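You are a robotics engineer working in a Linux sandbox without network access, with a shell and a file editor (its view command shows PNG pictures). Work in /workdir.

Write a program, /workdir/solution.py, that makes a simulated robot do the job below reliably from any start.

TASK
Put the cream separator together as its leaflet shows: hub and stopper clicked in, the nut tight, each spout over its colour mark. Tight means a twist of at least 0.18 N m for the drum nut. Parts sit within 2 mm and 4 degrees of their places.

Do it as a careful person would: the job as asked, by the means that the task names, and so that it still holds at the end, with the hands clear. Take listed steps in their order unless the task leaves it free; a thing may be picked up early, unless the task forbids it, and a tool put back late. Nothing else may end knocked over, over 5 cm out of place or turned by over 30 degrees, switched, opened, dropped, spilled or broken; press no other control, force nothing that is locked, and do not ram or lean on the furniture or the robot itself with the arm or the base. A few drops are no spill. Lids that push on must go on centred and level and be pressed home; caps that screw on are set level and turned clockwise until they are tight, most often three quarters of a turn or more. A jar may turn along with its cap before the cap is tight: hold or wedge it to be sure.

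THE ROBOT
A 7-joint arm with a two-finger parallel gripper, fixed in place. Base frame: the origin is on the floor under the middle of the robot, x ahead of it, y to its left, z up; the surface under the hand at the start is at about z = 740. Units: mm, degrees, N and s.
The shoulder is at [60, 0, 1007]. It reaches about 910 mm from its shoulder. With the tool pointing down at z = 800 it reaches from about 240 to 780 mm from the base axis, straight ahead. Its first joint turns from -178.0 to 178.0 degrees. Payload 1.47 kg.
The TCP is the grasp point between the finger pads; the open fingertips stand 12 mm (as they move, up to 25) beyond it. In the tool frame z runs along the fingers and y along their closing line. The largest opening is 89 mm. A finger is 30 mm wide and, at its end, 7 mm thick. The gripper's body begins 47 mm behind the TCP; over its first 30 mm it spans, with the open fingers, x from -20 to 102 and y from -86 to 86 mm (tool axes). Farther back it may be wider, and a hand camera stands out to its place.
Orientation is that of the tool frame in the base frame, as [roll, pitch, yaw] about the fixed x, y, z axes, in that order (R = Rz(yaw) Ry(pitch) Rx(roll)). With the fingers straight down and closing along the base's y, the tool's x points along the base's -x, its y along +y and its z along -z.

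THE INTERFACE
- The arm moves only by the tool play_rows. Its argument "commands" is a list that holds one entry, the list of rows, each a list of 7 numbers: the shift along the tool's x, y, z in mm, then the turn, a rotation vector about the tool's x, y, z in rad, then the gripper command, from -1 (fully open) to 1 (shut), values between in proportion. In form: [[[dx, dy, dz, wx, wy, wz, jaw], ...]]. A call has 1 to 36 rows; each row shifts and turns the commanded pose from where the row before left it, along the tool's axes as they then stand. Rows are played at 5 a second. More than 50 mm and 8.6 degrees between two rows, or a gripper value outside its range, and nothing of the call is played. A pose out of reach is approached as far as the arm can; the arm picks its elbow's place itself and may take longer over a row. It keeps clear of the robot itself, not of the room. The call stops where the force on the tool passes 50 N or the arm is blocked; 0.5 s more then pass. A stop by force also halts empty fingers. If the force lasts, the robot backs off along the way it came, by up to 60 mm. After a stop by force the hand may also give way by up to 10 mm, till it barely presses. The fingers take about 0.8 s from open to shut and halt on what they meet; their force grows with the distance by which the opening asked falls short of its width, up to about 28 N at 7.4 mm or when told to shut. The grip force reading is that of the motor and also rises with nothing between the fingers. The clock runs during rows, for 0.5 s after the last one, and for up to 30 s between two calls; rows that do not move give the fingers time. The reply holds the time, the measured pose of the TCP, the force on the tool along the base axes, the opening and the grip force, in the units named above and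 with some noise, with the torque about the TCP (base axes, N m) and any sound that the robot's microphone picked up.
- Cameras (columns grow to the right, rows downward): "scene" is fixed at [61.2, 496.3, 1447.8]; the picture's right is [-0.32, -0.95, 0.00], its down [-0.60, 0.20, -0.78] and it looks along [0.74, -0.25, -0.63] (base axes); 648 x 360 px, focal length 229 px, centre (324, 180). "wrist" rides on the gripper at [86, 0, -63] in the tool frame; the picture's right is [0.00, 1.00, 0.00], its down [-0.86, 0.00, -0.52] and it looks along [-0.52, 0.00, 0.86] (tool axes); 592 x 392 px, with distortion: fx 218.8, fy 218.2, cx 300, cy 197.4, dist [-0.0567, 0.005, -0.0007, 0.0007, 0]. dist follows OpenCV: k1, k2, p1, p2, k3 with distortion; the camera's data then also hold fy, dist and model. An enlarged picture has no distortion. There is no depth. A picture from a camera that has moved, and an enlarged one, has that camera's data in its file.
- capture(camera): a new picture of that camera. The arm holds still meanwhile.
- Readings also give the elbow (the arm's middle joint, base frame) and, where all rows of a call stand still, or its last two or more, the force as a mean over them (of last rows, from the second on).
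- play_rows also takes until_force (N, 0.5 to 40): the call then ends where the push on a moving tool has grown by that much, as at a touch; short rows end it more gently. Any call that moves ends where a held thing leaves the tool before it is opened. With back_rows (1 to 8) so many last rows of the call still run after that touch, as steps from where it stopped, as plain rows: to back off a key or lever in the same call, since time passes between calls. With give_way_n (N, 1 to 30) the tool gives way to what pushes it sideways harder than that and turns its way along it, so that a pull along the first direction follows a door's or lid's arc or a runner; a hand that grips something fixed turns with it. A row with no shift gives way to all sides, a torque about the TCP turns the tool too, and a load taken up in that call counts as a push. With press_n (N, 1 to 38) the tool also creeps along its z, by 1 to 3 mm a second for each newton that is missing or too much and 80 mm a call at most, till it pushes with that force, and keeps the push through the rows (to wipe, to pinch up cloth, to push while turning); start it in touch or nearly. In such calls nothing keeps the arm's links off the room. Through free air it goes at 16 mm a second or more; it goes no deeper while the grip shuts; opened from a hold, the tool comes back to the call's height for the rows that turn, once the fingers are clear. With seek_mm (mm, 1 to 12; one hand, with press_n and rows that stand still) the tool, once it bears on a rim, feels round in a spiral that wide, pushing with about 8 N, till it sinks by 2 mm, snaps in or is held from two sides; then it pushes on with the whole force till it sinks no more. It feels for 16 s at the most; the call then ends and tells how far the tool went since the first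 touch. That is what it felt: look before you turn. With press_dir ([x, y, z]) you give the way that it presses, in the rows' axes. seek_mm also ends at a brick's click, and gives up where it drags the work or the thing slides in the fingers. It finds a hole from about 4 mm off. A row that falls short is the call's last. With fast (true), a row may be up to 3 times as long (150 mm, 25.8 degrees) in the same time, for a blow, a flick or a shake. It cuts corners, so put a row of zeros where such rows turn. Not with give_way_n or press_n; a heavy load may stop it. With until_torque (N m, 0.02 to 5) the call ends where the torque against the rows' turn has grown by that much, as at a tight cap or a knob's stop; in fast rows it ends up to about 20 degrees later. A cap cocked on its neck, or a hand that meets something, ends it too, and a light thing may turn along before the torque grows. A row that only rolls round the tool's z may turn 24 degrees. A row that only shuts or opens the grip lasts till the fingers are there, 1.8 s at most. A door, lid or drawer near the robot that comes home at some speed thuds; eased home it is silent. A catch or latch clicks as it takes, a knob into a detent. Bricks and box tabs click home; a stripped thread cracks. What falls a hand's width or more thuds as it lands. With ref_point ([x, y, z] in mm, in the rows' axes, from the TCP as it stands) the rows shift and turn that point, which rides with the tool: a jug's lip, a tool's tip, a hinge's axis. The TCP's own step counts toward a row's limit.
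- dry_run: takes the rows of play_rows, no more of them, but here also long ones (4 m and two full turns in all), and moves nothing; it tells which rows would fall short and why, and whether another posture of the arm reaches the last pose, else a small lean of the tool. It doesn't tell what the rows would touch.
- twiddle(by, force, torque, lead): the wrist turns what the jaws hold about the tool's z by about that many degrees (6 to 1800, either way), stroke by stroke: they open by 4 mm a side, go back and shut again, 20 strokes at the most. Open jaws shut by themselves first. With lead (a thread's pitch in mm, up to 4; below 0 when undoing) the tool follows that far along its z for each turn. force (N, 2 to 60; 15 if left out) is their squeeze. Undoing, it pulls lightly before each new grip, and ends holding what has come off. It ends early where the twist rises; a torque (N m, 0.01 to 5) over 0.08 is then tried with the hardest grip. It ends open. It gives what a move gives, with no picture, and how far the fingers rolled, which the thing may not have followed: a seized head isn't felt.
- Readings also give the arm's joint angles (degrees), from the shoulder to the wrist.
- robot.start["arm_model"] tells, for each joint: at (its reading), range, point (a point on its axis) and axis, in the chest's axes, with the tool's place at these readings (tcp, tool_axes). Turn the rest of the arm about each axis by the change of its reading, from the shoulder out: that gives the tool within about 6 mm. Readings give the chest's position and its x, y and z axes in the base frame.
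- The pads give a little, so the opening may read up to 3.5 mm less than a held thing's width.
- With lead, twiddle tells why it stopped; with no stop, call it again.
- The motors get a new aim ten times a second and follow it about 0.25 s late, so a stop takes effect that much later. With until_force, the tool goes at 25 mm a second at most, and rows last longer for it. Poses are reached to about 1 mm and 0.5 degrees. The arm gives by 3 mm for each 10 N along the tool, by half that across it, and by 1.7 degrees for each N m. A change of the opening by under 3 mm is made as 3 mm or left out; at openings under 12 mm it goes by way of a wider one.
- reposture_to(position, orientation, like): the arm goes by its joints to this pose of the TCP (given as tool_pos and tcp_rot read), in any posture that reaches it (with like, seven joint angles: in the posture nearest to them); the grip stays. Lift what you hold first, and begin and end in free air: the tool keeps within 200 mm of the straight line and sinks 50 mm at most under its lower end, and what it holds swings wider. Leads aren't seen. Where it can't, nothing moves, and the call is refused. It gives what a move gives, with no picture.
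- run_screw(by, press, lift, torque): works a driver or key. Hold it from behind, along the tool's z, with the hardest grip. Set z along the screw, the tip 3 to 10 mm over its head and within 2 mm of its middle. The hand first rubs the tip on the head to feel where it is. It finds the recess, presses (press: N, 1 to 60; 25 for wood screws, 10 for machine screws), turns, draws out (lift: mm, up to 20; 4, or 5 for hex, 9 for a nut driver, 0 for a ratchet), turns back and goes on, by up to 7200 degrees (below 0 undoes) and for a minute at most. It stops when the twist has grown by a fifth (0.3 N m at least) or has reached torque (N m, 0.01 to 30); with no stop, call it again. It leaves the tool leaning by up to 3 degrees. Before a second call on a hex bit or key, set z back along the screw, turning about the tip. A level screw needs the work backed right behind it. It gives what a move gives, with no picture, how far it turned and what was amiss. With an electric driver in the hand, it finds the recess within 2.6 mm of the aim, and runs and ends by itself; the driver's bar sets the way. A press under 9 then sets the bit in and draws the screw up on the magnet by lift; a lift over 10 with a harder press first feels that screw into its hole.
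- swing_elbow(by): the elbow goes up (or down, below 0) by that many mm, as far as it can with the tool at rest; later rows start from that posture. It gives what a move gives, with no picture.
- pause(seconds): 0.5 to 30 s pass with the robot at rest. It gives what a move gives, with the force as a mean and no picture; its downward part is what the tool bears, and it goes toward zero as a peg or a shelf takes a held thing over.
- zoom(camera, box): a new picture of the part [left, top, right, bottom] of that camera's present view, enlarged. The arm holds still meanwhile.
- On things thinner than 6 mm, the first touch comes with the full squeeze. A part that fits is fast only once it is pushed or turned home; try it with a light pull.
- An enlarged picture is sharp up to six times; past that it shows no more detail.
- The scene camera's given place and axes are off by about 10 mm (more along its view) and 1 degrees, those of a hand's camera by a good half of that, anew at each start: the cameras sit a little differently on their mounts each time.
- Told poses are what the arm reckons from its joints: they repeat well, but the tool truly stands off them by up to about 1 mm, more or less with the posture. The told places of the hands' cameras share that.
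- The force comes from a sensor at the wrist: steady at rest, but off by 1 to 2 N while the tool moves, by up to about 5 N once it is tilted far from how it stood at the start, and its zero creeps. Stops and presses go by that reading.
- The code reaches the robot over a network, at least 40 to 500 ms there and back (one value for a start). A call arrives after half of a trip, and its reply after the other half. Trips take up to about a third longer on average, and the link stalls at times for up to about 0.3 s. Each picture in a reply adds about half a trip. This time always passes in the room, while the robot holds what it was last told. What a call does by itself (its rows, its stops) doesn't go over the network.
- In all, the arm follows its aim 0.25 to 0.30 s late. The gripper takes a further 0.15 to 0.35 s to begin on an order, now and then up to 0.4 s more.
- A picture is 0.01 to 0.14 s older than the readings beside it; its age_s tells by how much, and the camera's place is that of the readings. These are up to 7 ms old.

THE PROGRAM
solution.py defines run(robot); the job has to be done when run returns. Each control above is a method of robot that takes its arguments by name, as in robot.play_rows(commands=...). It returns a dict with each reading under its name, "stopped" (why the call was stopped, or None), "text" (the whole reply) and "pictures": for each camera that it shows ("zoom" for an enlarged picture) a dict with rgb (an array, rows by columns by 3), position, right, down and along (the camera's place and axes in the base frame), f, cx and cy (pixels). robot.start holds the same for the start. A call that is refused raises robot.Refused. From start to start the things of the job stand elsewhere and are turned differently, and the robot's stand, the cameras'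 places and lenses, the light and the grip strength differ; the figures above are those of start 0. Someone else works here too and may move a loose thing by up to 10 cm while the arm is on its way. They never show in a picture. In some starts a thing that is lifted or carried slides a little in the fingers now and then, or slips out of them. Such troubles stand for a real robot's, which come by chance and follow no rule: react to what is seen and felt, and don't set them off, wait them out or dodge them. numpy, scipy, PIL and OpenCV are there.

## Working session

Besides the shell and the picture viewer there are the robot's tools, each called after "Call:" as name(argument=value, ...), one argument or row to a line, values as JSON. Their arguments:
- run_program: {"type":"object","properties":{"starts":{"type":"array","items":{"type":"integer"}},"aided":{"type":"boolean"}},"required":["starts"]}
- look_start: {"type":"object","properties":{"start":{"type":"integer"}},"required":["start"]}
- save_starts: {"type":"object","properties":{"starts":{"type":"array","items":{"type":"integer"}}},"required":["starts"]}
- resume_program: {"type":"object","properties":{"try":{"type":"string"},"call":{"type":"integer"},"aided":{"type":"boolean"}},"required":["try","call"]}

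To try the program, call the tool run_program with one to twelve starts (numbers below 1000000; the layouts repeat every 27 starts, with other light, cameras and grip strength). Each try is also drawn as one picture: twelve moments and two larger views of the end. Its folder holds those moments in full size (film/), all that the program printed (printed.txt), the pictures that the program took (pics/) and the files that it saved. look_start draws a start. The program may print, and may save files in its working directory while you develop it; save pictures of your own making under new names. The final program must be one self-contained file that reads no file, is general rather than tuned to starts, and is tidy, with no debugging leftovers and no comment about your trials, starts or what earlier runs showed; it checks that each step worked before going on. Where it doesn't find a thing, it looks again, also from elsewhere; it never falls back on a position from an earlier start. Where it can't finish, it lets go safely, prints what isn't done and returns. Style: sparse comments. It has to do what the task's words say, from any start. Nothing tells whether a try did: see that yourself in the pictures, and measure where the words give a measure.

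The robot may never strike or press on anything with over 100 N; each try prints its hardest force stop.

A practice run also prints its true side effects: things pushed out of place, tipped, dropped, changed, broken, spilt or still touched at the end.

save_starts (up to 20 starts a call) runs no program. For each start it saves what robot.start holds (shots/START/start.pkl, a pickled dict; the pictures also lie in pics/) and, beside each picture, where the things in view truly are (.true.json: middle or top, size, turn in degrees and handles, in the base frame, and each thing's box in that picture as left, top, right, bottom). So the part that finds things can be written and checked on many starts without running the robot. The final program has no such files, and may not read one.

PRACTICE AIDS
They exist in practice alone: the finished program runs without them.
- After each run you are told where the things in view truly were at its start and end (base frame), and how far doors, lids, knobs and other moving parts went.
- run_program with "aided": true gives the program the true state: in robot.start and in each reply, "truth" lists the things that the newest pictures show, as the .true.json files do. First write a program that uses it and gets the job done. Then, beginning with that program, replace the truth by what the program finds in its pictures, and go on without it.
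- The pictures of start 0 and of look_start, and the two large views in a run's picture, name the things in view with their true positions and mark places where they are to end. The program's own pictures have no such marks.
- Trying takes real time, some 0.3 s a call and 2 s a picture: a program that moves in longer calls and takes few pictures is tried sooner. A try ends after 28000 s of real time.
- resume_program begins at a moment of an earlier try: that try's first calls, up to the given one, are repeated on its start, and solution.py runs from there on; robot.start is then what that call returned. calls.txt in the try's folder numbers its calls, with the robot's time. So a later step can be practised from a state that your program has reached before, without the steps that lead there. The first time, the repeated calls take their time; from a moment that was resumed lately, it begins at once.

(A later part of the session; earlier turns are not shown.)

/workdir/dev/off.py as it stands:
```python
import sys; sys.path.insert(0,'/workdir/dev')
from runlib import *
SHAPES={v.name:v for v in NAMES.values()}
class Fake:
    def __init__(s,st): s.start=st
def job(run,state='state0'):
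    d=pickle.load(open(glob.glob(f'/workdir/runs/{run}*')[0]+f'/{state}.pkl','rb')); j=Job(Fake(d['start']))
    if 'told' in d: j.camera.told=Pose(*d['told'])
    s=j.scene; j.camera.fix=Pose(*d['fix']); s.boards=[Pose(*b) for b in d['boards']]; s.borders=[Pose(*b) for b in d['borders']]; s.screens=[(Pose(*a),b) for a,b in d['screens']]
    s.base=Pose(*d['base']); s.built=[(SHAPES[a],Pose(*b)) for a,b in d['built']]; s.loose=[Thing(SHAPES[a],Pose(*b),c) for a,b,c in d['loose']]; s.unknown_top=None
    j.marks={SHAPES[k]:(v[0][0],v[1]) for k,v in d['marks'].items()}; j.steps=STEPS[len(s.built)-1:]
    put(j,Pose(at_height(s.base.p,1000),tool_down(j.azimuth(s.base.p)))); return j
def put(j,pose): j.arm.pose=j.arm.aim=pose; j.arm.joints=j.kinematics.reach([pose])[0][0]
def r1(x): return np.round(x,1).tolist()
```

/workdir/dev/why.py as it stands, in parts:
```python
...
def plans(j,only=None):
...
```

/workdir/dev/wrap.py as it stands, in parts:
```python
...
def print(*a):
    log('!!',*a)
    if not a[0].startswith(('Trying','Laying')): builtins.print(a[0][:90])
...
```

```bash
cd /workdir && sed -n 401,800p src/i_job.py
```

```text
            aim = goal.shifted(beside)
            arm.move(Pose(at_height(aim.p, arm.aim.p[2]), aim.R))
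            arm.feel(aim.shifted(-UP * (1 + push / 2)), force=push)
            self.check_hold()
            if arm.pose.p[2] - goal.p[2] < enough or not self.grip.fits(arm.opening):
                return True
            arm.shift(UP * (3 + push / 2))
        return False

    # ------------------------------------------------------------ making sure

    def inspect(self, shape, height):
        """The part as it now sits on the tower, and whether that is right."""
        scene, seat = self.scene, self.seat(shape, height)
        points = np.vstack([seat(shape.cloud), around(seat.p, 62)])
        toward = bearing(seat.R[:, 0]) + 180 if shape.has_chute else self.azimuth(seat.p)
        views = [self.photo(points)]
        for side in (30, -60, None):
            self.place_tower(views[-1:], others=[(shape, seat)])
            seat, others = self.seat(shape, height), scene.others()
            free = best_of([judge(shape, seat.shifted(UP * z), views, others, 3., (5, 5, 8, 10)) for z in (0, 4, 9, 18)])
            free = settle(free, views, others, (), 10)
            level = judge(shape, seat, views, others, 2.5, (3, 3, .05, .03))
            thing = level if level.score > .92 * free.score else free
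            aimed = not shape.has_chute or aim_chute(thing, views, others)
            right = aimed and self.sits(thing, seat)
            if right or side is None:
                return thing, right
            views = views[-1:] + [self.look(points, slant(toward + side, 22), 220.)]

    @staticmethod
    def sits(thing, seat):
        """Whether the part is on its seat, or, if it has yet to be pressed or screwed home, ready for that."""
        d, shape = thing.pose.p - seat.p, thing.shape
        off, high, tilt = (2.5, RELEASE[shape][0] + 1, 9) if shape in PRESSED else (1.6, 1.6, 2.5)
        off += 2 * (shape in ROAMING)
        turned = shape.has_chute and angle(thing.pose.R[:, 0], seat.R[:, 0]) > 2.5
        return thing.score > .25 and norm(d[:2]) < off and -3 < d[2] < high and thing.pose.tilt < tilt and not turned

    def over_axis(self, level, opening, wrist=None):
        """Brings the upright hand over the tower with its finger ends at that level."""
        arm, scene = self.arm, self.scene
        point = scene.base(at_height(scene.built[-1][1].p, level + finger_tip(opening)))
        poses = [Pose(point, tool_down(yaw)) for yaw in range(0, 360, 15)]
        costs = 0. if wrist is None else ((np.degrees(self.kinematics.reach(poses)[0][:, 6]) - wrist) / 30) ** 2
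        pose = self.choose(poses, costs, -20., 10., opening)
        self.open_to(opening)
        self.travel(pose.shifted(UP * 15))
        arm.move(pose)
        return pose

    def touch(self, pose, level):
        """Feels down from the pose for a top that should be at the level; tells how much higher it is."""
        arm = self.arm
        aim = Pose(at_height(pose.p, self.scene.base.p[2] + level + finger_tip(arm.opening)), pose.R)
        if not arm.feel(aim.shifted(UP * 5), step=3.):
            arm.feel(aim.shifted(-UP * 4), step=1.)
        return arm.pose.p[2] - aim.p[2]

    def press_home(self, level):
        """Presses a part's top till it clicks, giving way sideways so as not to drag the tower."""
        arm = self.arm
        pose = self.over_axis(level + 20, 0.)
        arm.rest(3)
        free = arm.force
        self.touch(pose, level)
        for _ in range(24):
            arm.rest(2)
            force = arm.force - free
            if force[2] > (12 if arm.clicks else 41):
                break
            step = (np.r_[np.clip(.17 * force[:2], -1, 1), -1.6] + .3 * heading(self.azimuth(pose.p))) @ arm.pose.R
            arm.play([[*step, 0, 0, 0, arm.jaw]])
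        arm.move(pose.shifted(UP * 10), step=4.)
        if arm.clicks:
            return True
        arm.move(pose)
        high = self.touch(pose, level)
        arm.move(pose)
        return abs(high) < 1.2

    def reseat_hub(self):
        """Presses the hub home again if it was heard to come off its spindle."""
        arm = self.arm
        if arm.popped and self.scene.top == STEM_TOP:
            arm.clicks = 0
            if not self.press_home(STEM_TOP):
                raise Mishap('the hub does not go home')
        arm.popped = False

    def stacked(self, level):
        """Feels on both sides of the stem whether the discs stand as high as they should."""
        pose = self.over_axis(self.scene.top + 14, 22.)
        for _ in range(3):
            high = self.touch(pose, level)
            if high < 2:
                break
            self.arm.feel(self.arm.pose.shifted(-UP * 6), force=7.)
            self.arm.shift(UP * 12)
            pose = Pose(pose.p, pose.R @ turn(UP, -60 * np.sign(self.arm.joints[6])))
            self.arm.move(pose)
        self.arm.move(pose)
        return high

    def centre_gasket(self, height):
        """Works the gasket toward the middle of the hub's flange; tells whether it lies flat around the step there."""
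        scene = self.scene
        for near in (1.1, 1.1, 1.1, 1.3, 1.5, 1.5):
            seat = self.seat(GASKET, height)
            view = self.look(around(seat.p, 62), slant(self.azimuth(seat.p) + 180, 18), 190.)
            if not self.place_tower([view], others=[(GASKET, seat)]):
                self.gauge()
                continue
            seat = self.seat(GASKET, height)
            riding = [seat.shifted(d * heading(a) + .9 * UP) for d in (2, 4, 6.5, 9, 12) for a in range(0, 360, 20)]
            gasket = best_of([judge(GASKET, pose, [view], scene.others(), 1.5, (1, 1, .3, .8)) for pose in [seat] + riding])
            off = (gasket.pose.p - seat.p) * [1, 1, 0]
            if gasket.score < .4 or norm(off) < near:
                return gasket.score >= .4
            self.pinch_gasket(seat.p + 2 * UP, off)
        return False

    def pinch_gasket(self, point, off):
        """Pinches the gasket and the flange beneath it into line, leaning to pass the stem."""
        arm, opening = self.arm, min(2 * GASKET.radius + 6 + max(2 * norm(off), 6), 86)
        ways = list(product((0, -15, 15, -30, 30), (-90, 90), (36, 42)))
        poses = [Pose(point, tool_down(bearing(off) + beside + side, lean)) * Pose(UP * (5 - finger_tip(opening)))
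                 for beside, side, lean in ways]
        pose = self.choose(poses, np.array([(beside / 12) ** 2 for beside, _, _ in ways]), 0., 4., opening)
        self.open_to(opening)
        self.travel(pose.shifted(UP * 35))
        if not arm.feel(pose, step=3.):
            arm.grip(2 * GASKET.radius + .5)
            arm.grip(opening)
        arm.ease_off(UP, 20, 45)

    def true_up(self, part):
        """Brings a part of the tower onto the housing's axis; tells whether it is near enough."""
        (shape, place), bias = part, np.zeros(3)
        self.gauge()
        for _ in range(5):
            if norm(place.p[:2]) < .9:
                break
            out = unit(place.p * [1, 1, 0])
            self.nudge(shape, self.scene.base(at_height(-bias, place.p[2])), bearing(out))
            self.gauge()
            bias += .5 * out * (out @ place.p)
        return norm(place.p[:2]) < 1.7

    def nudge(self, shape, seat, off):
        """Closes the fingers on a part where it ought to be; a wide ring is only pushed, by the outer finger."""
        arm, grip = self.arm, GRIPS[shape][0]
        shut, radius = (13.5, shape.radius - 13.5 / 2) if grip.radius else (0, 0)
        point = seat + UP * (grip.height - 2 + finger_tip(grip.width))
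        ways = list(product((0, -15, 15, -30, 30), (-90, 90)))
        poses = [Pose(point + radius * heading(off + beside), tool_down(off + beside + flip)) for beside, flip in ways]
        pose = self.choose(poses, np.array([(beside / 10) ** 2 for beside, _ in ways]), -2., 2., grip.opening + 2)
        self.open_to(grip.opening + 2)
        self.travel(pose.shifted(UP * 25))
        if not arm.feel(pose, step=3.):
            arm.trim(pose)
            arm.grip(shut)
            arm.grip(grip.opening + 2)
        arm.ease_off(UP, 16, 40)

    def aim_spouts(self):
        """The rings may creep round while others are put on them: turns each spout back over its mark."""
        scene, disturbed = self.scene, False
        spouts = [part for part in scene.built if part[0].has_chute]
        for _ in range(8):
            for shape, _ in spouts:
                self.find_mark(shape)
            views = self.gauge(self.marks[SKIM][1] + 225 - self.azimuth(scene.base.p))
            astray = [(part, off) for part in spouts if abs(off := self.sight_chute(*part, views)) > 2]
            if astray:
                self.turn_spout(*astray[0][0], astray[0][1])
            elif not disturbed:
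                return
            else:
                self.true_up(scene.built[-1])
            disturbed = bool(astray)
        raise Stuck('the spouts do not stay over their marks')

    def sight_chute(self, shape, place, views):
        """Brings a spout's bearing up to date; tells how far it is from its mark's."""
        view = min(views, key=lambda view: angle(view.pose.p - self.scene.base.p, place.R[:, 0]))
        spout = Thing(shape, self.as_shown(view) * place)
        others = [thing for thing in self.scene.others() if thing.shape is not shape]
        if not any(aim_chute(spout, [view], others, span) for span in (12., 60.)):
            raise Mishap(f'the chute of the {shape.name} does not show')
        place.R = spout.pose.R
        return wrap(bearing(place.R[:, 0]) - self.marks[shape][1])

    def turn_spout(self, shape, place, off):
        """Pinches the chute where it ought to be, leaning out to pass the bowl."""
        arm, step = self.arm, np.clip(off, -11, 11)
        toward, opening = bearing(place.R[:, 0]) - step, 34 + 3.9 * abs(step)
        point = self.scene.base(at_height(96 * heading(toward), place.p[2] + 14))
        poses = [Pose(point, tool_down(toward, lean) @ turn(UP, flip)) * Pose(UP * (11 - finger_tip(opening)))
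                 for lean, flip in product(range(-70, 1, 6), (0, 180))]
        pose = self.choose(poses, 0., 1., 6., opening)
        self.open_to(opening)
        self.travel(pose * Pose(-45 * UP))
        if not arm.feel(pose, step=3.):
            arm.trim(pose)
            arm.grip(CHUTE_WIDTH - .5)
            arm.grip(CHUTE_WIDTH + 14)
        arm.ease_off(-pose.axis, 20, 50)

    def tighten(self, nut, height):
        """Screws the nut down and tries its twist; tells whether it is tight on the hood."""
        arm, hood = self.arm, self.scene.built[-2]
        self.take_nut(min(nut.pose.p[2] - self.scene.base.p[2], height + 11), -70)
        arm.play([[0, 0, 0, 0, 0, np.radians(10), arm.jaw]] * 12, press_n=5, until_torque=.3)
        for retries in (3, 2, 1, 0):
            tight = any(self.screw_down() for _ in range(5))
            arm.grip(NUT_OPENING)
            arm.shift(UP * 30)
            self.gauge()
            if not (tight and retries) or norm(hood[1].p[:2]) < 1.45:
                break
            self.take_nut(height, 60)
            arm.play([[0, 0, 0, 0, 0, np.radians(-10), arm.jaw]] * 12)
            arm.grip(NUT_OPENING)
            arm.shift(UP * 30)
            self.true_up(hood)
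            self.take_nut(height, -70)
        pose = self.over_axis(self.scene.top + 8, 23.)
        high = self.touch(pose, height + NUT.height)
        arm.move(pose)
        return tight and abs(high) < 2

    def take_nut(self, level, wrist):
        pose = self.over_axis(self.scene.top + 8, NUT_OPENING, wrist)
        self.arm.feel(Pose(at_height(pose.p, self.scene.base.p[2] + level + 3 + finger_tip(2 * NUT.radius)), pose.R))
        self.arm.grip(0)

    def screw_down(self):
        self.arm.note(self.robot.twiddle(by=1800, force=15, torque=.3, lead=1.5))
        return 'torque' in (self.arm.stopped or '') and self.holds_twist()

    def holds_twist(self):
        arm = self.arm
        arm.rest(3)
        free = arm.twist
        arm.grip(0)
        for _ in range(15):
            arm.play([[0, 0, 0, 0, 0, np.radians(1), arm.jaw]])
            if arm.twist - free > TWIST:
                break
        tight = arm.twist - free > TWIST
        arm.grip(NUT_OPENING)
        return tight

    def finish(self, thing, height):
        if thing.shape is NUT:
            return self.tighten(thing, height)
        if thing.shape in PRESSED and not self.press_home(height + thing.shape.height):
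            return False
        return thing.shape not in ROAMING or self.true_up(self.scene.built[-1]) or thing.shape is STOPPER

    def secure(self, shape, height):
        """Finishes the part that was put on and counts it to the tower; where it sits wrong, it is loose again."""
        scene, place = self.scene, Pose(UP * height)
        high = self.stacked(height + shape.height) if shape in (DISC, NECKED) else None
        if self.centre_gasket(height) if shape is GASKET else high is not None and abs(high) < 2:
            scene.built.append((shape, place))
            return True
        thing, right = self.inspect(shape, height)
        if shape in ROAMING:
            place = Pose(at_height(thing.pose.p - scene.base.p, height), swing(thing.pose.axis, UP) @ thing.pose.R)
        if right and shape not in (GASKET, DISC) and not (shape is NECKED and high > 0):
            scene.built.append((shape, place))
            try:
                right = self.finish(thing, height)
            finally:
                scene.built.pop()
            if right:
                scene.built.append((shape, place))
                return True
        things = [thing] * (thing.score > .3 and not scene.under_seat(thing, height))
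        if not things or thing.score < .5:
            things += self.search_tower(shape, height)
        if things:
            scene.loose.append(best_of(things))
        return False

    # ------------------------------------------------------------ the steps

    def attempt(self, shape, height, choosy):
        seats = self.seats(shape, height)
        if self.held and self.held.shape is not shape:
            self.lay_down()
        if not self.held:
            self.reseat_hub()
        if not self.held and not self.placed:
            thing = self.locate(shape)
            near = self.in_the_way(thing)
            for other, on in near:
                if on and self.set_aside(other):
                    return False
            if not self.pick(thing, seats, choosy):
                if not (self.set_aside(thing, seats) or any(self.set_aside(other) for other, _ in near)):
                    self.forget(thing)
                    raise Mishap(f'there is no way to take the {shape.name}')
                return False
        if not self.placed:
            self.arm.clicks, loose = 0, len(self.scene.loose)
            try:
                self.put_on(height)
            finally:
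                over_tower = norm((self.arm.pose.p - self.scene.base.p)[:2]) < shape.radius + 45
                self.placed = over_tower and not self.held and len(self.scene.loose) == loose
        self.reseat_hub()
        secured, self.placed = self.secure(shape, height), False
        if not secured:
            raise Mishap(f'the {shape.name} does not sit right')
        return True

    def mount(self, shape, height):
        for tries in range(12):
            try:
                if self.attempt(shape, height, tries % 3 == 0):
                    return
            except (Mishap, self.robot.Refused) as mishap:
                print(f'Trying again: {mishap}.')
        raise Stuck(f'the {shape.name} could not be put on')

    def persist(self, step, *details):
        """Does a step, over again after a mishap."""
        for _ in range(3):
            try:
                return step(*details)
            except (Mishap, self.robot.Refused) as mishap:
                print(f'Trying again: {mishap}.')
        return step(*details)

    def assemble(self):
        self.persist(self.get_bearings)
        self.persist(self.survey, [shape for shape, _ in self.steps])
        while self.steps:
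            self.mount(*self.steps[0])
            self.steps.pop(0)
        self.persist(self.aim_spouts)

    def withdraw(self):
        """Lays down what is still in the hand, and takes the hand clear."""
        arm = self.arm
        try:
            if self.held:
                self.lay_down()
        except (Stuck, Mishap) as trouble:
            print(f'Setting it down where it is: {trouble}.')
        if self.held:
            arm.feel(Pose(at_height(arm.pose.p, TABLE), arm.pose.R), step=4.)
            self.let_go()
        arm.grip(arm.opening + 8)
        arm.shift(UP * 60)


def run(robot):
    job = Job(robot)
    try:
        job.assemble()
        print('The cream separator is put together.')
    except (Stuck, Mishap, robot.Refused) as trouble:
        left = ', '.join(shape.name for shape, _ in job.steps) or 'the check of the spouts'
        print(f'Stopped: {trouble}. Not done: {left}.')
    job.withdraw()
```

```bash
cd /workdir && cat dev/wrap.py mkdev.sh && cat > /tmp/pl.py <<'E'
import sys
from why import *
for r in sys.argv[1:]:
    print(r); 
    try: plans(job(r))
    except Exception as e: print('ERR',e)
E
(./py /tmp/pl.py 064_start17 064_start49 064_start26 063_start19 > /tmp/pl1.txt 2>&1 &  ./py /tmp/pl.py 064_start37 064_start50 064_start43 064_start32 > /tmp/pl2.txt 2>&1; wait); grep -h -E "^0|None|ERR" /tmp/pl1.txt /tmp/pl2.txt
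```

```text
# ================= development wrapper (not part of the final program)
import pickle, time, traceback
NAMES={'separator housing':HOUSING,'rubber gasket':GASKET,'cone disc':DISC,'long necked disc':NECKED,'drum hood':HOOD,'skim milk spout':SKIM,'cream spout':CREAM,'float chamber':CHAMBER,'hollow float':FLOAT,'milk bowl':BOWL,'drum nut':NUT,'drum hub':HUB,'milk stopper':STOPPER}
class DEV: t0=time.time(); truth=[]; time=0; n=0; job=None; pics=[]
import builtins
def log(*a):
    with open('log.txt','a') as f: builtins.print('[%4.0f|%3d]'%(DEV.time,DEV.n),*a,file=f)
def print(*a):
    log('!!',*a)
    if not a[0].startswith(('Trying','Laying')): builtins.print(a[0][:90])
def r1(x): return np.round(x,1).tolist()
class Spy:
    def __init__(s,robot): s._r=robot
    def __getattr__(s,k):
        f=getattr(s._r,k)
        if k in('start','Refused'): return f
        def g(**kw):
            d=f(**kw); DEV.n+=1
            if d.get('truth') and k=='zoom': DEV.truth=d['truth']
            DEV.time=d.get('time_s',DEV.time)
            extra=[l for l in d['text'].split('\n') if l.startswith(('heard','fingers rolled','strokes'))]
            if extra or (d.get('stopped') and not('until_force' in kw and 'changed by as much' in d['stopped'])): log('     .',k,DEV.n,(d.get('stopped') or '')[:70],extra,d.get('tool_pos'),'F',d.get('wrist_force'),'w',d.get('grip_width'),d.get('joint angles') if 'blocked' in (d.get('stopped') or '') else '')
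            if k=='zoom': DEV.pics.append((DEV.n,d['pictures']['zoom'],DEV.job.arm.opening,d.get('truth')))
            return d
        return g
def terr(shape,pose):
    c=[]
    for t in DEV.truth:
        if NAMES.get(t['name']) is shape:
            m=np.array(t['centre'])-(27.5*heading(t['yaw']-90) if shape.has_chute else 0); c.append((norm(pose(shape.middle)-m),pose(shape.middle)-m,t))
    if not c: return 'no truth'
    _,d,t=min(c,key=lambda x:x[0])
    return 'err %s tilt %.1f/%d'%(r1(d),pose.tilt,t['tilt'])+(' yaw %.1f'%wrap(bearing(pose.R[:,0])-t['yaw']+90) if shape.has_chute else '')
def draw(view,items,name):
    im=np.ascontiguousarray(cv2.resize(np.clip(view.rgb,0,255).astype(np.uint8)[...,::-1],None,fx=1.5,fy=1.5,interpolation=cv2.INTER_CUBIC)); items=[tuple(i) for i in items]
    for k,(sh,po) in enumerate(items):
        p,uv,n,w=view.outline(sh,po,items[:k]+items[k+1:])
        for (u,v),ww in zip(uv,w): cv2.circle(im,(int(((u+.5)*1.5-.5)*16),int(((v+.5)*1.5-.5)*16)),16,(255,0,255) if ww>.55 else (255,255,0),-1,cv2.LINE_AA,4)
    cv2.imwrite('o%03d_%s.jpg'%(DEV.n,name.replace(' ','_')),im)
def hook(name,cls=Job):
    def deco(after):
        f=getattr(cls,name)
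        def g(self,*a,**k):
            r=f(self,*a,**k)
            try: after(self,r,*a,**k)
            except Exception: log(traceback.format_exc())
            return r
        setattr(cls,name,g)
    return deco
@hook('align_camera')
def _(j,r,*a): log('camera',r1(j.camera.fix.p),r1(np.degrees(rotvec(j.camera.fix.R))),'base',r1(j.scene.base.p),terr(HOUSING,j.scene.base))
@hook('get_bearings')
def _(j,r): log('register',r1(j.camera.told.p),r1(j.arm.offset.p),np.degrees(rotvec(j.arm.offset.R)).round(2))
@hook('survey')
def _(j,views,*a):
    T={}
    for n,p,w,tr in DEV.pics[-len(views)-6:]:
        for t in tr or []: T[t['name'],tuple(t['centre'])]=t
    DEV.truth=list(T.values())
    log('survey; boards',[(r1(b.p[:2]),r1(bearing(b.R[:,0]))) for b in j.scene.boards],'screens',[r1(b.local(s[0].p)[:2]) for b,s in zip(j.scene.boards+j.scene.boards[1:],j.scene.screens)])
    if len(j.steps)==16: save(j,'state0.pkl')
    for t in j.scene.loose: log('   ',t.shape.name,r1(t.middle),'%.2f'%t.score,terr(*t))
@hook('search')
def _(j,r,shapes,*a): log('search',[s.name for s in shapes],[(t.shape.name,r1(t.middle),'%.2f'%t.score,terr(*t)) for t in j.scene.loose if t.shape in shapes])
@hook('look_again')
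def _(j,r,t): log('  again',r,t.shape.name,r1(t.middle),'%.2f'%t.score,'->%.2f'%judge(t.shape,t.pose,t.views[:1],j.scene.others(t),2.,(1,1,1,2)).score,terr(*t)); draw(t.views[0],[t],'again_'+t.shape.name)
@hook('search_tower')
def _(j,r,shape,h): log('search_tower',shape.name,[(r1(t.middle-j.scene.base.p),'%.2f'%t.score,terr(*t)) for t in sorted(r,key=lambda t:-t.score)[:2]])
@hook('fits',Grip)
def _(g,r,w):
    if not r: log('  unfit',g.width,w)
@hook('plan')
def _(j,r,thing,seats=()):
    w,c=r
    if w is None: return log('  plan',thing.shape.name,None)
    T=thing.pose*w.tool; log('  plan',thing.shape.name,'cost %.1f'%c,'w',w.grip.width,'lean %.0f'%angle(w.tool.axis,-UP),'tool tilt %.0f'%angle(T.axis,-UP),r1(T.p),'q',np.degrees(j.kinematics.reach([T])[0][0]).round().astype(int).tolist())
_settle=settle
def settle(*a,**k):
    DEV.settled=_settle(*a,**k); return DEV.settled
_confirm=Job.confirm
def confirm(j,thing):
    try:
        r=_confirm(j,thing); log('  confirm',thing.shape.name,'moved %.1f'%r,'%.2f'%DEV.settled.score,terr(*thing)); draw(thing.views[0],[thing]+j.scene.others(thing)+j.scene.pegs,'see_'+thing.shape.name); return r
    except Mishap:
        log('  confirm FAILED %.2f'%DEV.settled.score,terr(*DEV.settled)); draw(DEV.settled.views[0],[DEV.settled],'miss_'+thing.shape.name); raise
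Job.confirm=confirm
@hook('close_on')
def _(j,r,thing,way): tool=thing.pose*way.tool; log('  gripped w',j.arm.opening,'reach',way.reach,'short %.1f'%((tool.p-j.arm.pose.p)@tool.axis),'q',np.degrees(j.arm.joints).round().astype(int).tolist())
_polish=polish
def polish(*a,**k):
    DEV.best=_polish(*a,**k); return DEV.best
_sight=Job.sight_held
def sight_held(j,view):
    old=j.held.pose; r=_sight(j,view); sh,po=j.held
    log('  held %.2f'%DEV.best.score,'shift',r1(po(sh.middle)-old(sh.middle)),'turn %.1f'%angle(po.axis,old.axis),terr(sh,view.tool*po)); DEV.hv=view; return r
Job.sight_held=sight_held
DEV.moves=[]
for _n in('move','feel'):
    def _w(f,_n=_n):
        def g(arm,*poses,**k):
            a=arm.pose; r=f(arm,*poses,**k)
            if poses: DEV.moves.append((DEV.n,_n,a.p,a.R,poses[-1].p,poses[-1].R,arm.pose.p,arm.pose.R,arm.force,arm.stopped))
            return r
        return g
    setattr(Arm,_n,_w(getattr(Arm,_n)))
_fit=fit
def fit(*a,**k):
    DEV.fitted=_fit(*a,**k); return DEV.fitted
@hook('place_tower')
def _(j,r,views,*a,**k):
    log('  tower',r,'%.2f'%DEV.fitted[1],r1(j.scene.base.p),terr(HOUSING,j.scene.base))
    if views: draw(views[-1],j.scene.others()+list(k.get('others',())),'tower')
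@hook('lower')
def _(j,r,h,*a): log('  lowered',r,[r1(m[6]-j.goal(h).p) for m in DEV.moves if m[1]=='feel' and m[0]>DEV.sighted],'F',r1(j.arm.force),'w',j.arm.opening)
@hook('sight')
def _(j,r,*a): DEV.sighted=DEV.n
@hook('inspect')
def _(j,r,shape,h):
    t,ok=r; log('  inspect',ok,'%.2f'%t.score,r1(t.pose.p-j.scene.base.p-UP*h),terr(*t),'views',len(t.views)); draw(t.views[-1],[t],'inspect_'+shape.name)
@hook('gauge')
def _(j,r,*a):
    s=j.scene; log('  gauge',[(int(bearing(v.pose.p-s.base.p)-j.azimuth(s.base.p)),int(angle(v.pose.p-s.base((0,0,s.top/2)),UP))) for v in r],terr(HOUSING,s.base)[:22],' '.join('%s %+.1f%+.1f'%(a.name[:7],*b.p[:2]) for a,b in s.showing if a in ROAMING))
@hook('nudge')
def _(j,r,sh,seat,off): log('  nudge %.0f'%off,r1(seat-j.scene.base.p))
@hook('pinch_gasket')
def _(j,r,p,off): log('  pinched',r1(off))
@hook('centre_gasket')
def _(j,r,*a): log('  centred',r)
@hook('roll_down')
def _(j,r,pose): log('  rolled from %.0f'%pose.tilt,'F',r1(j.arm.force))
@hook('lay_down')
def _(j,r,*a): log('  laid',r1(j.arm.pose.p),'tool tilt %.0f'%angle(j.arm.pose.axis,-UP))
@hook('touch')
def _(j,r,pose,level): log('  touch',level,'%+.1f'%r)
@hook('find_mark')
def _(j,r,shape):
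    r=j.marks[shape][1]; h=[t for t in DEV.truth if t['name']=='separator housing']; log('  mark %.1f'%r,'rel %.1f'%wrap(r-h[0]['yaw']+90) if h else '')
@hook('sight_chute')
def _(j,r,sh,pl,views): log('  chute',sh.name,'%+.1f'%r,terr(sh,j.scene.base*pl))
@hook('turn_spout')
def _(j,r,sh,pl,off): log('  turned',sh.name,'%+.1f'%off,'tool tilt %.0f'%angle(j.arm.pose.axis,-UP))
@hook('holds_twist')
def _(j,r): log('  twist',r)
SHAPES={v.name:v for v in NAMES.values()}
def save(j,name=None):
    s=j.scene; P=lambda p:(p.p,p.R); st=j.start
    pickle.dump(dict(told=P(j.camera.told),offset=P(j.arm.offset),start={k:v for k,v in st.items()},fix=P(j.camera.fix),boards=[P(b) for b in s.boards],borders=[P(b) for b in s.borders],screens=[(P(a),b) for a,b in s.screens],base=P(s.base),
        built=[(a.name,P(b)) for a,b in s.built],loose=[(t.shape.name,P(t.pose),t.score) for t in s.loose],marks={k.name:(P(Pose(v[0])),v[1]) for k,v in j.marks.items()}),open(name or 'state%d.pkl'%DEV.n,'wb'))
def restore(j,d):
    if 'told' in d: j.camera.told=Pose(*d['told']); j.arm.offset=Pose(*d['offset'])
    s=j.scene; j.camera.fix=Pose(*d['fix']); s.boards=[Pose(*b) for b in d['boards']]; s.borders=[Pose(*b) for b in d['borders']]; s.screens=[(Pose(*a),b) for a,b in d['screens']]
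    s.base=Pose(*d['base']); s.built=[(SHAPES[a],Pose(*b)) for a,b in d['built']]; s.loose=[Thing(SHAPES[a],Pose(*b),c) for a,b,c in d['loose']]; s.unknown_top=None
    j.marks={SHAPES[k]:(v[0][0],v[1]) for k,v in d['marks'].items()}; j.steps=STEPS[len(s.built)-1:]
@hook('mount')
def _(j,r,shape,h): log('== MOUNTED',shape.name,h,'call',DEV.n); save(j)
_run=run
def run(robot):
    init=Job.__init__
    def init2(j,r):
        DEV.job=j
        if 'RESUME' in globals():
            now=r.start; d=pickle.load(open(RESUME if isinstance(RESUME,str) else RESUME[min(RESUME,key=lambda t:abs(t-now['time_s']))],'rb')); r.start=d['start']; init(j,r); j.arm.note(now); j.arm.jaw=max(-1.,1-2*j.arm.opening/88.8); restore(j,d); j.arm.note(now); j.get_bearings=lambda:None
            j.survey=lambda *a,**k:j.__dict__.pop('survey')
        else: init(j,r)
        j.start=r.start
        if 'tweak' in globals(): tweak(j)
    Job.__init__=init2
    try: _run(Spy(robot))
    except Exception: log(traceback.format_exc()); builtins.print('CRASH')
    finally:
        Job.__init__=init
        j=DEV.job; pickle.dump(dict(moves=DEV.moves,pics=DEV.pics,start=j.start,told=(j.camera.told.p,j.camera.told.R),fix=(j.camera.fix.p,j.camera.fix.R)),open('pics.pkl','wb')); log('end, real %.0f s'%(time.time()-DEV.t0))
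#!/bin/bash
cd /workdir; cat src/*.py dev/wrap.py $1 > solution.py; python3 -c "import ast;ast.parse(open('solution.py').read())"
064_start17
064_start49
   hub tilt 115 None | 2 w16 lean 126 reach 9 9.8s
064_start26
063_start19
064_start37
064_start50
064_start43
064_start32
```

```bash
cd /workdir && cat src/*.py | awk 'length>120{print NR": "length": "$0}' | cut -c1-200 | wc -l; cat src/*.py | awk 'length>125{print NR": "length": "$0}' | cut -c1-220; python3 -c "import pyflakes" ; which ruff flake8 pylint
```

```text
27
708: 127:             allowed = allowed & (norm((grid - other.middle)[..., :2]) > .8 * min(other.shape.radius, other.shape.extent / 1.5))
735: 128:     """The housing as one picture shows it, at any height, as the camera's own place is not known yet; a list of one or none."""
1708: 132:         view, others = self.photo(np.vstack([thing.cloud, around(thing.middle, thing.shape.extent + 15)])), self.scene.others(thing)
1835: 157:                              + (rest > 0) * (min(rest, 1.35) ** 7 * (shape in HALFWAY) + 3 + (wrap(bearing(-place.axis) - self.azimuth(place.p)) / 90) ** 2))
1906: 129:         view = self.photo(np.vstack([(self.arm.pose * pose)(shape.cloud), around(self.scene.base.p + UP * max(height, 96), 62)]))Traceback (most recent call last):
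  File "<string>", line 1, in <module>
    import pyflakes
ModuleNotFoundError: No module named 'pyflakes'
which: no ruff in (/usr/local/sbin:/usr/local/bin:/usr/sbin:/usr/bin:/sbin:/bin)
which: no flake8 in (/usr/local/sbin:/usr/local/bin:/usr/sbin:/usr/bin:/sbin:/bin)
which: no pylint in (/usr/local/sbin:/usr/local/bin:/usr/sbin:/usr/bin:/sbin:/bin)
```

```bash
cd /workdir && for f in src/*.py; do awk -v f=$f 'length>120{print f":"NR": "$0}' $f; done; cat > /tmp/unused.py <<'E'
import ast,glob,collections
src=''.join(open(f).read() for f in sorted(glob.glob('/workdir/src/*.py')))
t=ast.parse(src); used=collections.Counter()
for n in ast.walk(t):
    if isinstance(n,ast.Name) and isinstance(n.ctx,ast.Load): used[n.id]+=1
    if isinstance(n,ast.Attribute) and isinstance(n.ctx,ast.Load): used[n.attr]+=1
for n in ast.walk(t):
    if isinstance(n,(ast.FunctionDef,ast.ClassDef)) and not used[n.name] and not n.name.startswith('__'): print('unused def',n.name)
    if isinstance(n,ast.Attribute) and isinstance(n.ctx,ast.Store) and not used[n.attr]: print('unused attr',n.attr)
    if isinstance(n,ast.alias) and not used[(n.asname or n.name)]: print('unused import',n.name)
    if isinstance(n,ast.FunctionDef):
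        loads={m.id for m in ast.walk(n) if isinstance(m,ast.Name) and isinstance(m.ctx,ast.Load)}
        for m in ast.walk(n):
            if isinstance(m,ast.Name) and isinstance(m.ctx,ast.Store) and m.id not in loads and m.id!='_': print('unused local',n.name,m.id)
        for a in n.args.args:
            if a.arg not in loads and a.arg!='self': print('unused arg',n.name,a.arg)
for n in t.body:
    if isinstance(n,ast.Assign):
        for m in ast.walk(n):
            if isinstance(m,ast.Name) and isinstance(m.ctx,ast.Store) and not used[m.id]: print('unused const',m.id)
E
python3 /tmp/unused.py
```

```text
src/d_detect.py:151:             allowed = allowed & (norm((grid - other.middle)[..., :2]) > .8 * min(other.shape.radius, other.shape.extent / 1.5))
src/d_detect.py:178:     """The housing as one picture shows it, at any height, as the camera's own place is not known yet; a list of one or none."""
src/d_detect.py:180:               for guess in guesses(HOUSING, [view], level_grid(at_height(spot, TABLE + z), reach, 3 + reach / 130), (0,), 2)]
src/e_scene.py:136:             gap = min(gap, (norm(tall[:, None] - forearm) - girth).min(initial=100), (forearm[:, 2] - girth).min() - MAT,
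src/e_scene.py:137:                       *((box_distance(pose.local(forearm), boxes) - girth + 5).min() for pose, boxes in self.screens[:3]))
src/h_worker.py:53:         rise = next((z for z in range(0, 120, 15) if all(room.gaps(arm.pose.shifted(UP * z), w)[0] > 1 for w in widths)), 0)
src/h_worker.py:88:         lifts = np.array([next((lift for lift in range(0, 330, 15) if gap(i, lift) >= need[i]), 0) for i in range(count)])
src/h_worker.py:141:         while self.held and aim[1] > -.65 and not self.in_sight(Pose(), self.camera.mount([[0, 300 * aim[1] + 60, 300]])):
src/h_worker.py:148:             costs.append((angle(ray, along) / 8) ** 2 + more / 20 + (0 if yaw is None else (wrap(turned - yaw) / 20) ** 2))
src/h_worker.py:152:                     costs[-1] += 3 * np.any((norm((line - pose.p)[:, :2]) < 90) & (line[:, 2] < pose.p[2] + shape.height))
src/h_worker.py:198:                     (10, -10, 190, (0, -.1)), (50, 25, 290, (-.7, -.4)), (95, 5, 210, (0, -.45)), (140, 20, 240, (.3, -.1))]
src/h_worker.py:254:                 if (sunk or thing.shape in lost or thing.score < .5 or len(thing.views) < 2) and not self.look_again(thing):
src/h_worker.py:280:         return [thing for thing in things if thing.score > .48 and not scene.under_seat(thing, height + 6 * (shape is DISC))]
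src/h_worker.py:299:             views = [self.look(around(scene.base.p, 85, scene.top), slant(side, 38), 200 + scene.top / 2) for side in sides]
src/i_job.py:56:         return [self.seat(shape, height) * Pose(R=turn(UP, yaw)) for yaw in range(0, 360, 360 if shape.has_chute else 20)]
src/i_job.py:69:             gap, floor = np.min([room.gaps(poses[i].shifted(d), grip.parting, links=links + d) for d in (lift, back)], 0)
src/i_job.py:77:         nested = any(other.shape is DISC and norm(other.pose.p - thing.pose.p) < 8 for other in self.scene.others(thing))
src/i_job.py:91:             cost = crowding(min(floor, room.floor(shut, grip.width)) - sunk, *((-1.6, -.3) if grip.shallow else (-.5, 3)))
src/i_job.py:98:                 cost += crowding(min(min(room.gaps(tool.shifted(-d * tool.axis), grip.opening)) for d in (25, 55)), 0, 7)
src/i_job.py:136:         view, others = self.photo(np.vstack([thing.cloud, around(thing.middle, thing.shape.extent + 15)])), self.scene.others(thing)
src/i_job.py:141:             return max(norm(to.middle - thing.middle), min(angle(to.pose.axis, thing.pose.axis) / 2, 6 / (to.score + .01)))
src/i_job.py:240:                 rows.append((norm(d).min(), other, over.sum() > 2 * np.sum((norm(d[..., :2]) < 2.5) & (d[..., 2] < 0)) + 1))
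src/i_job.py:263:                              + (rest > 0) * (min(rest, 1.35) ** 7 * (shape in HALFWAY) + 3 + (wrap(bearing(-place.axis) - self.azimuth(place.p)) / 90) ** 2))
src/i_job.py:274:             costs += [9 * (norm(place.p - laid.pose.p) < 70 and angle(place.axis, laid.pose.axis) < 20) for place in places]
src/i_job.py:334:         view = self.photo(np.vstack([(self.arm.pose * pose)(shape.cloud), around(self.scene.base.p + UP * max(height, 96), 62)]))
src/i_job.py:421:             free = best_of([judge(shape, seat.shifted(UP * z), views, others, 3., (5, 5, 8, 10)) for z in (0, 4, 9, 18)])
src/i_job.py:516:             gasket = best_of([judge(GASKET, pose, [view], scene.others(), 1.5, (1, 1, .3, .8)) for pose in [seat] + riding])
unused def run
unused def on_level
unused arg turn_spout shape
```

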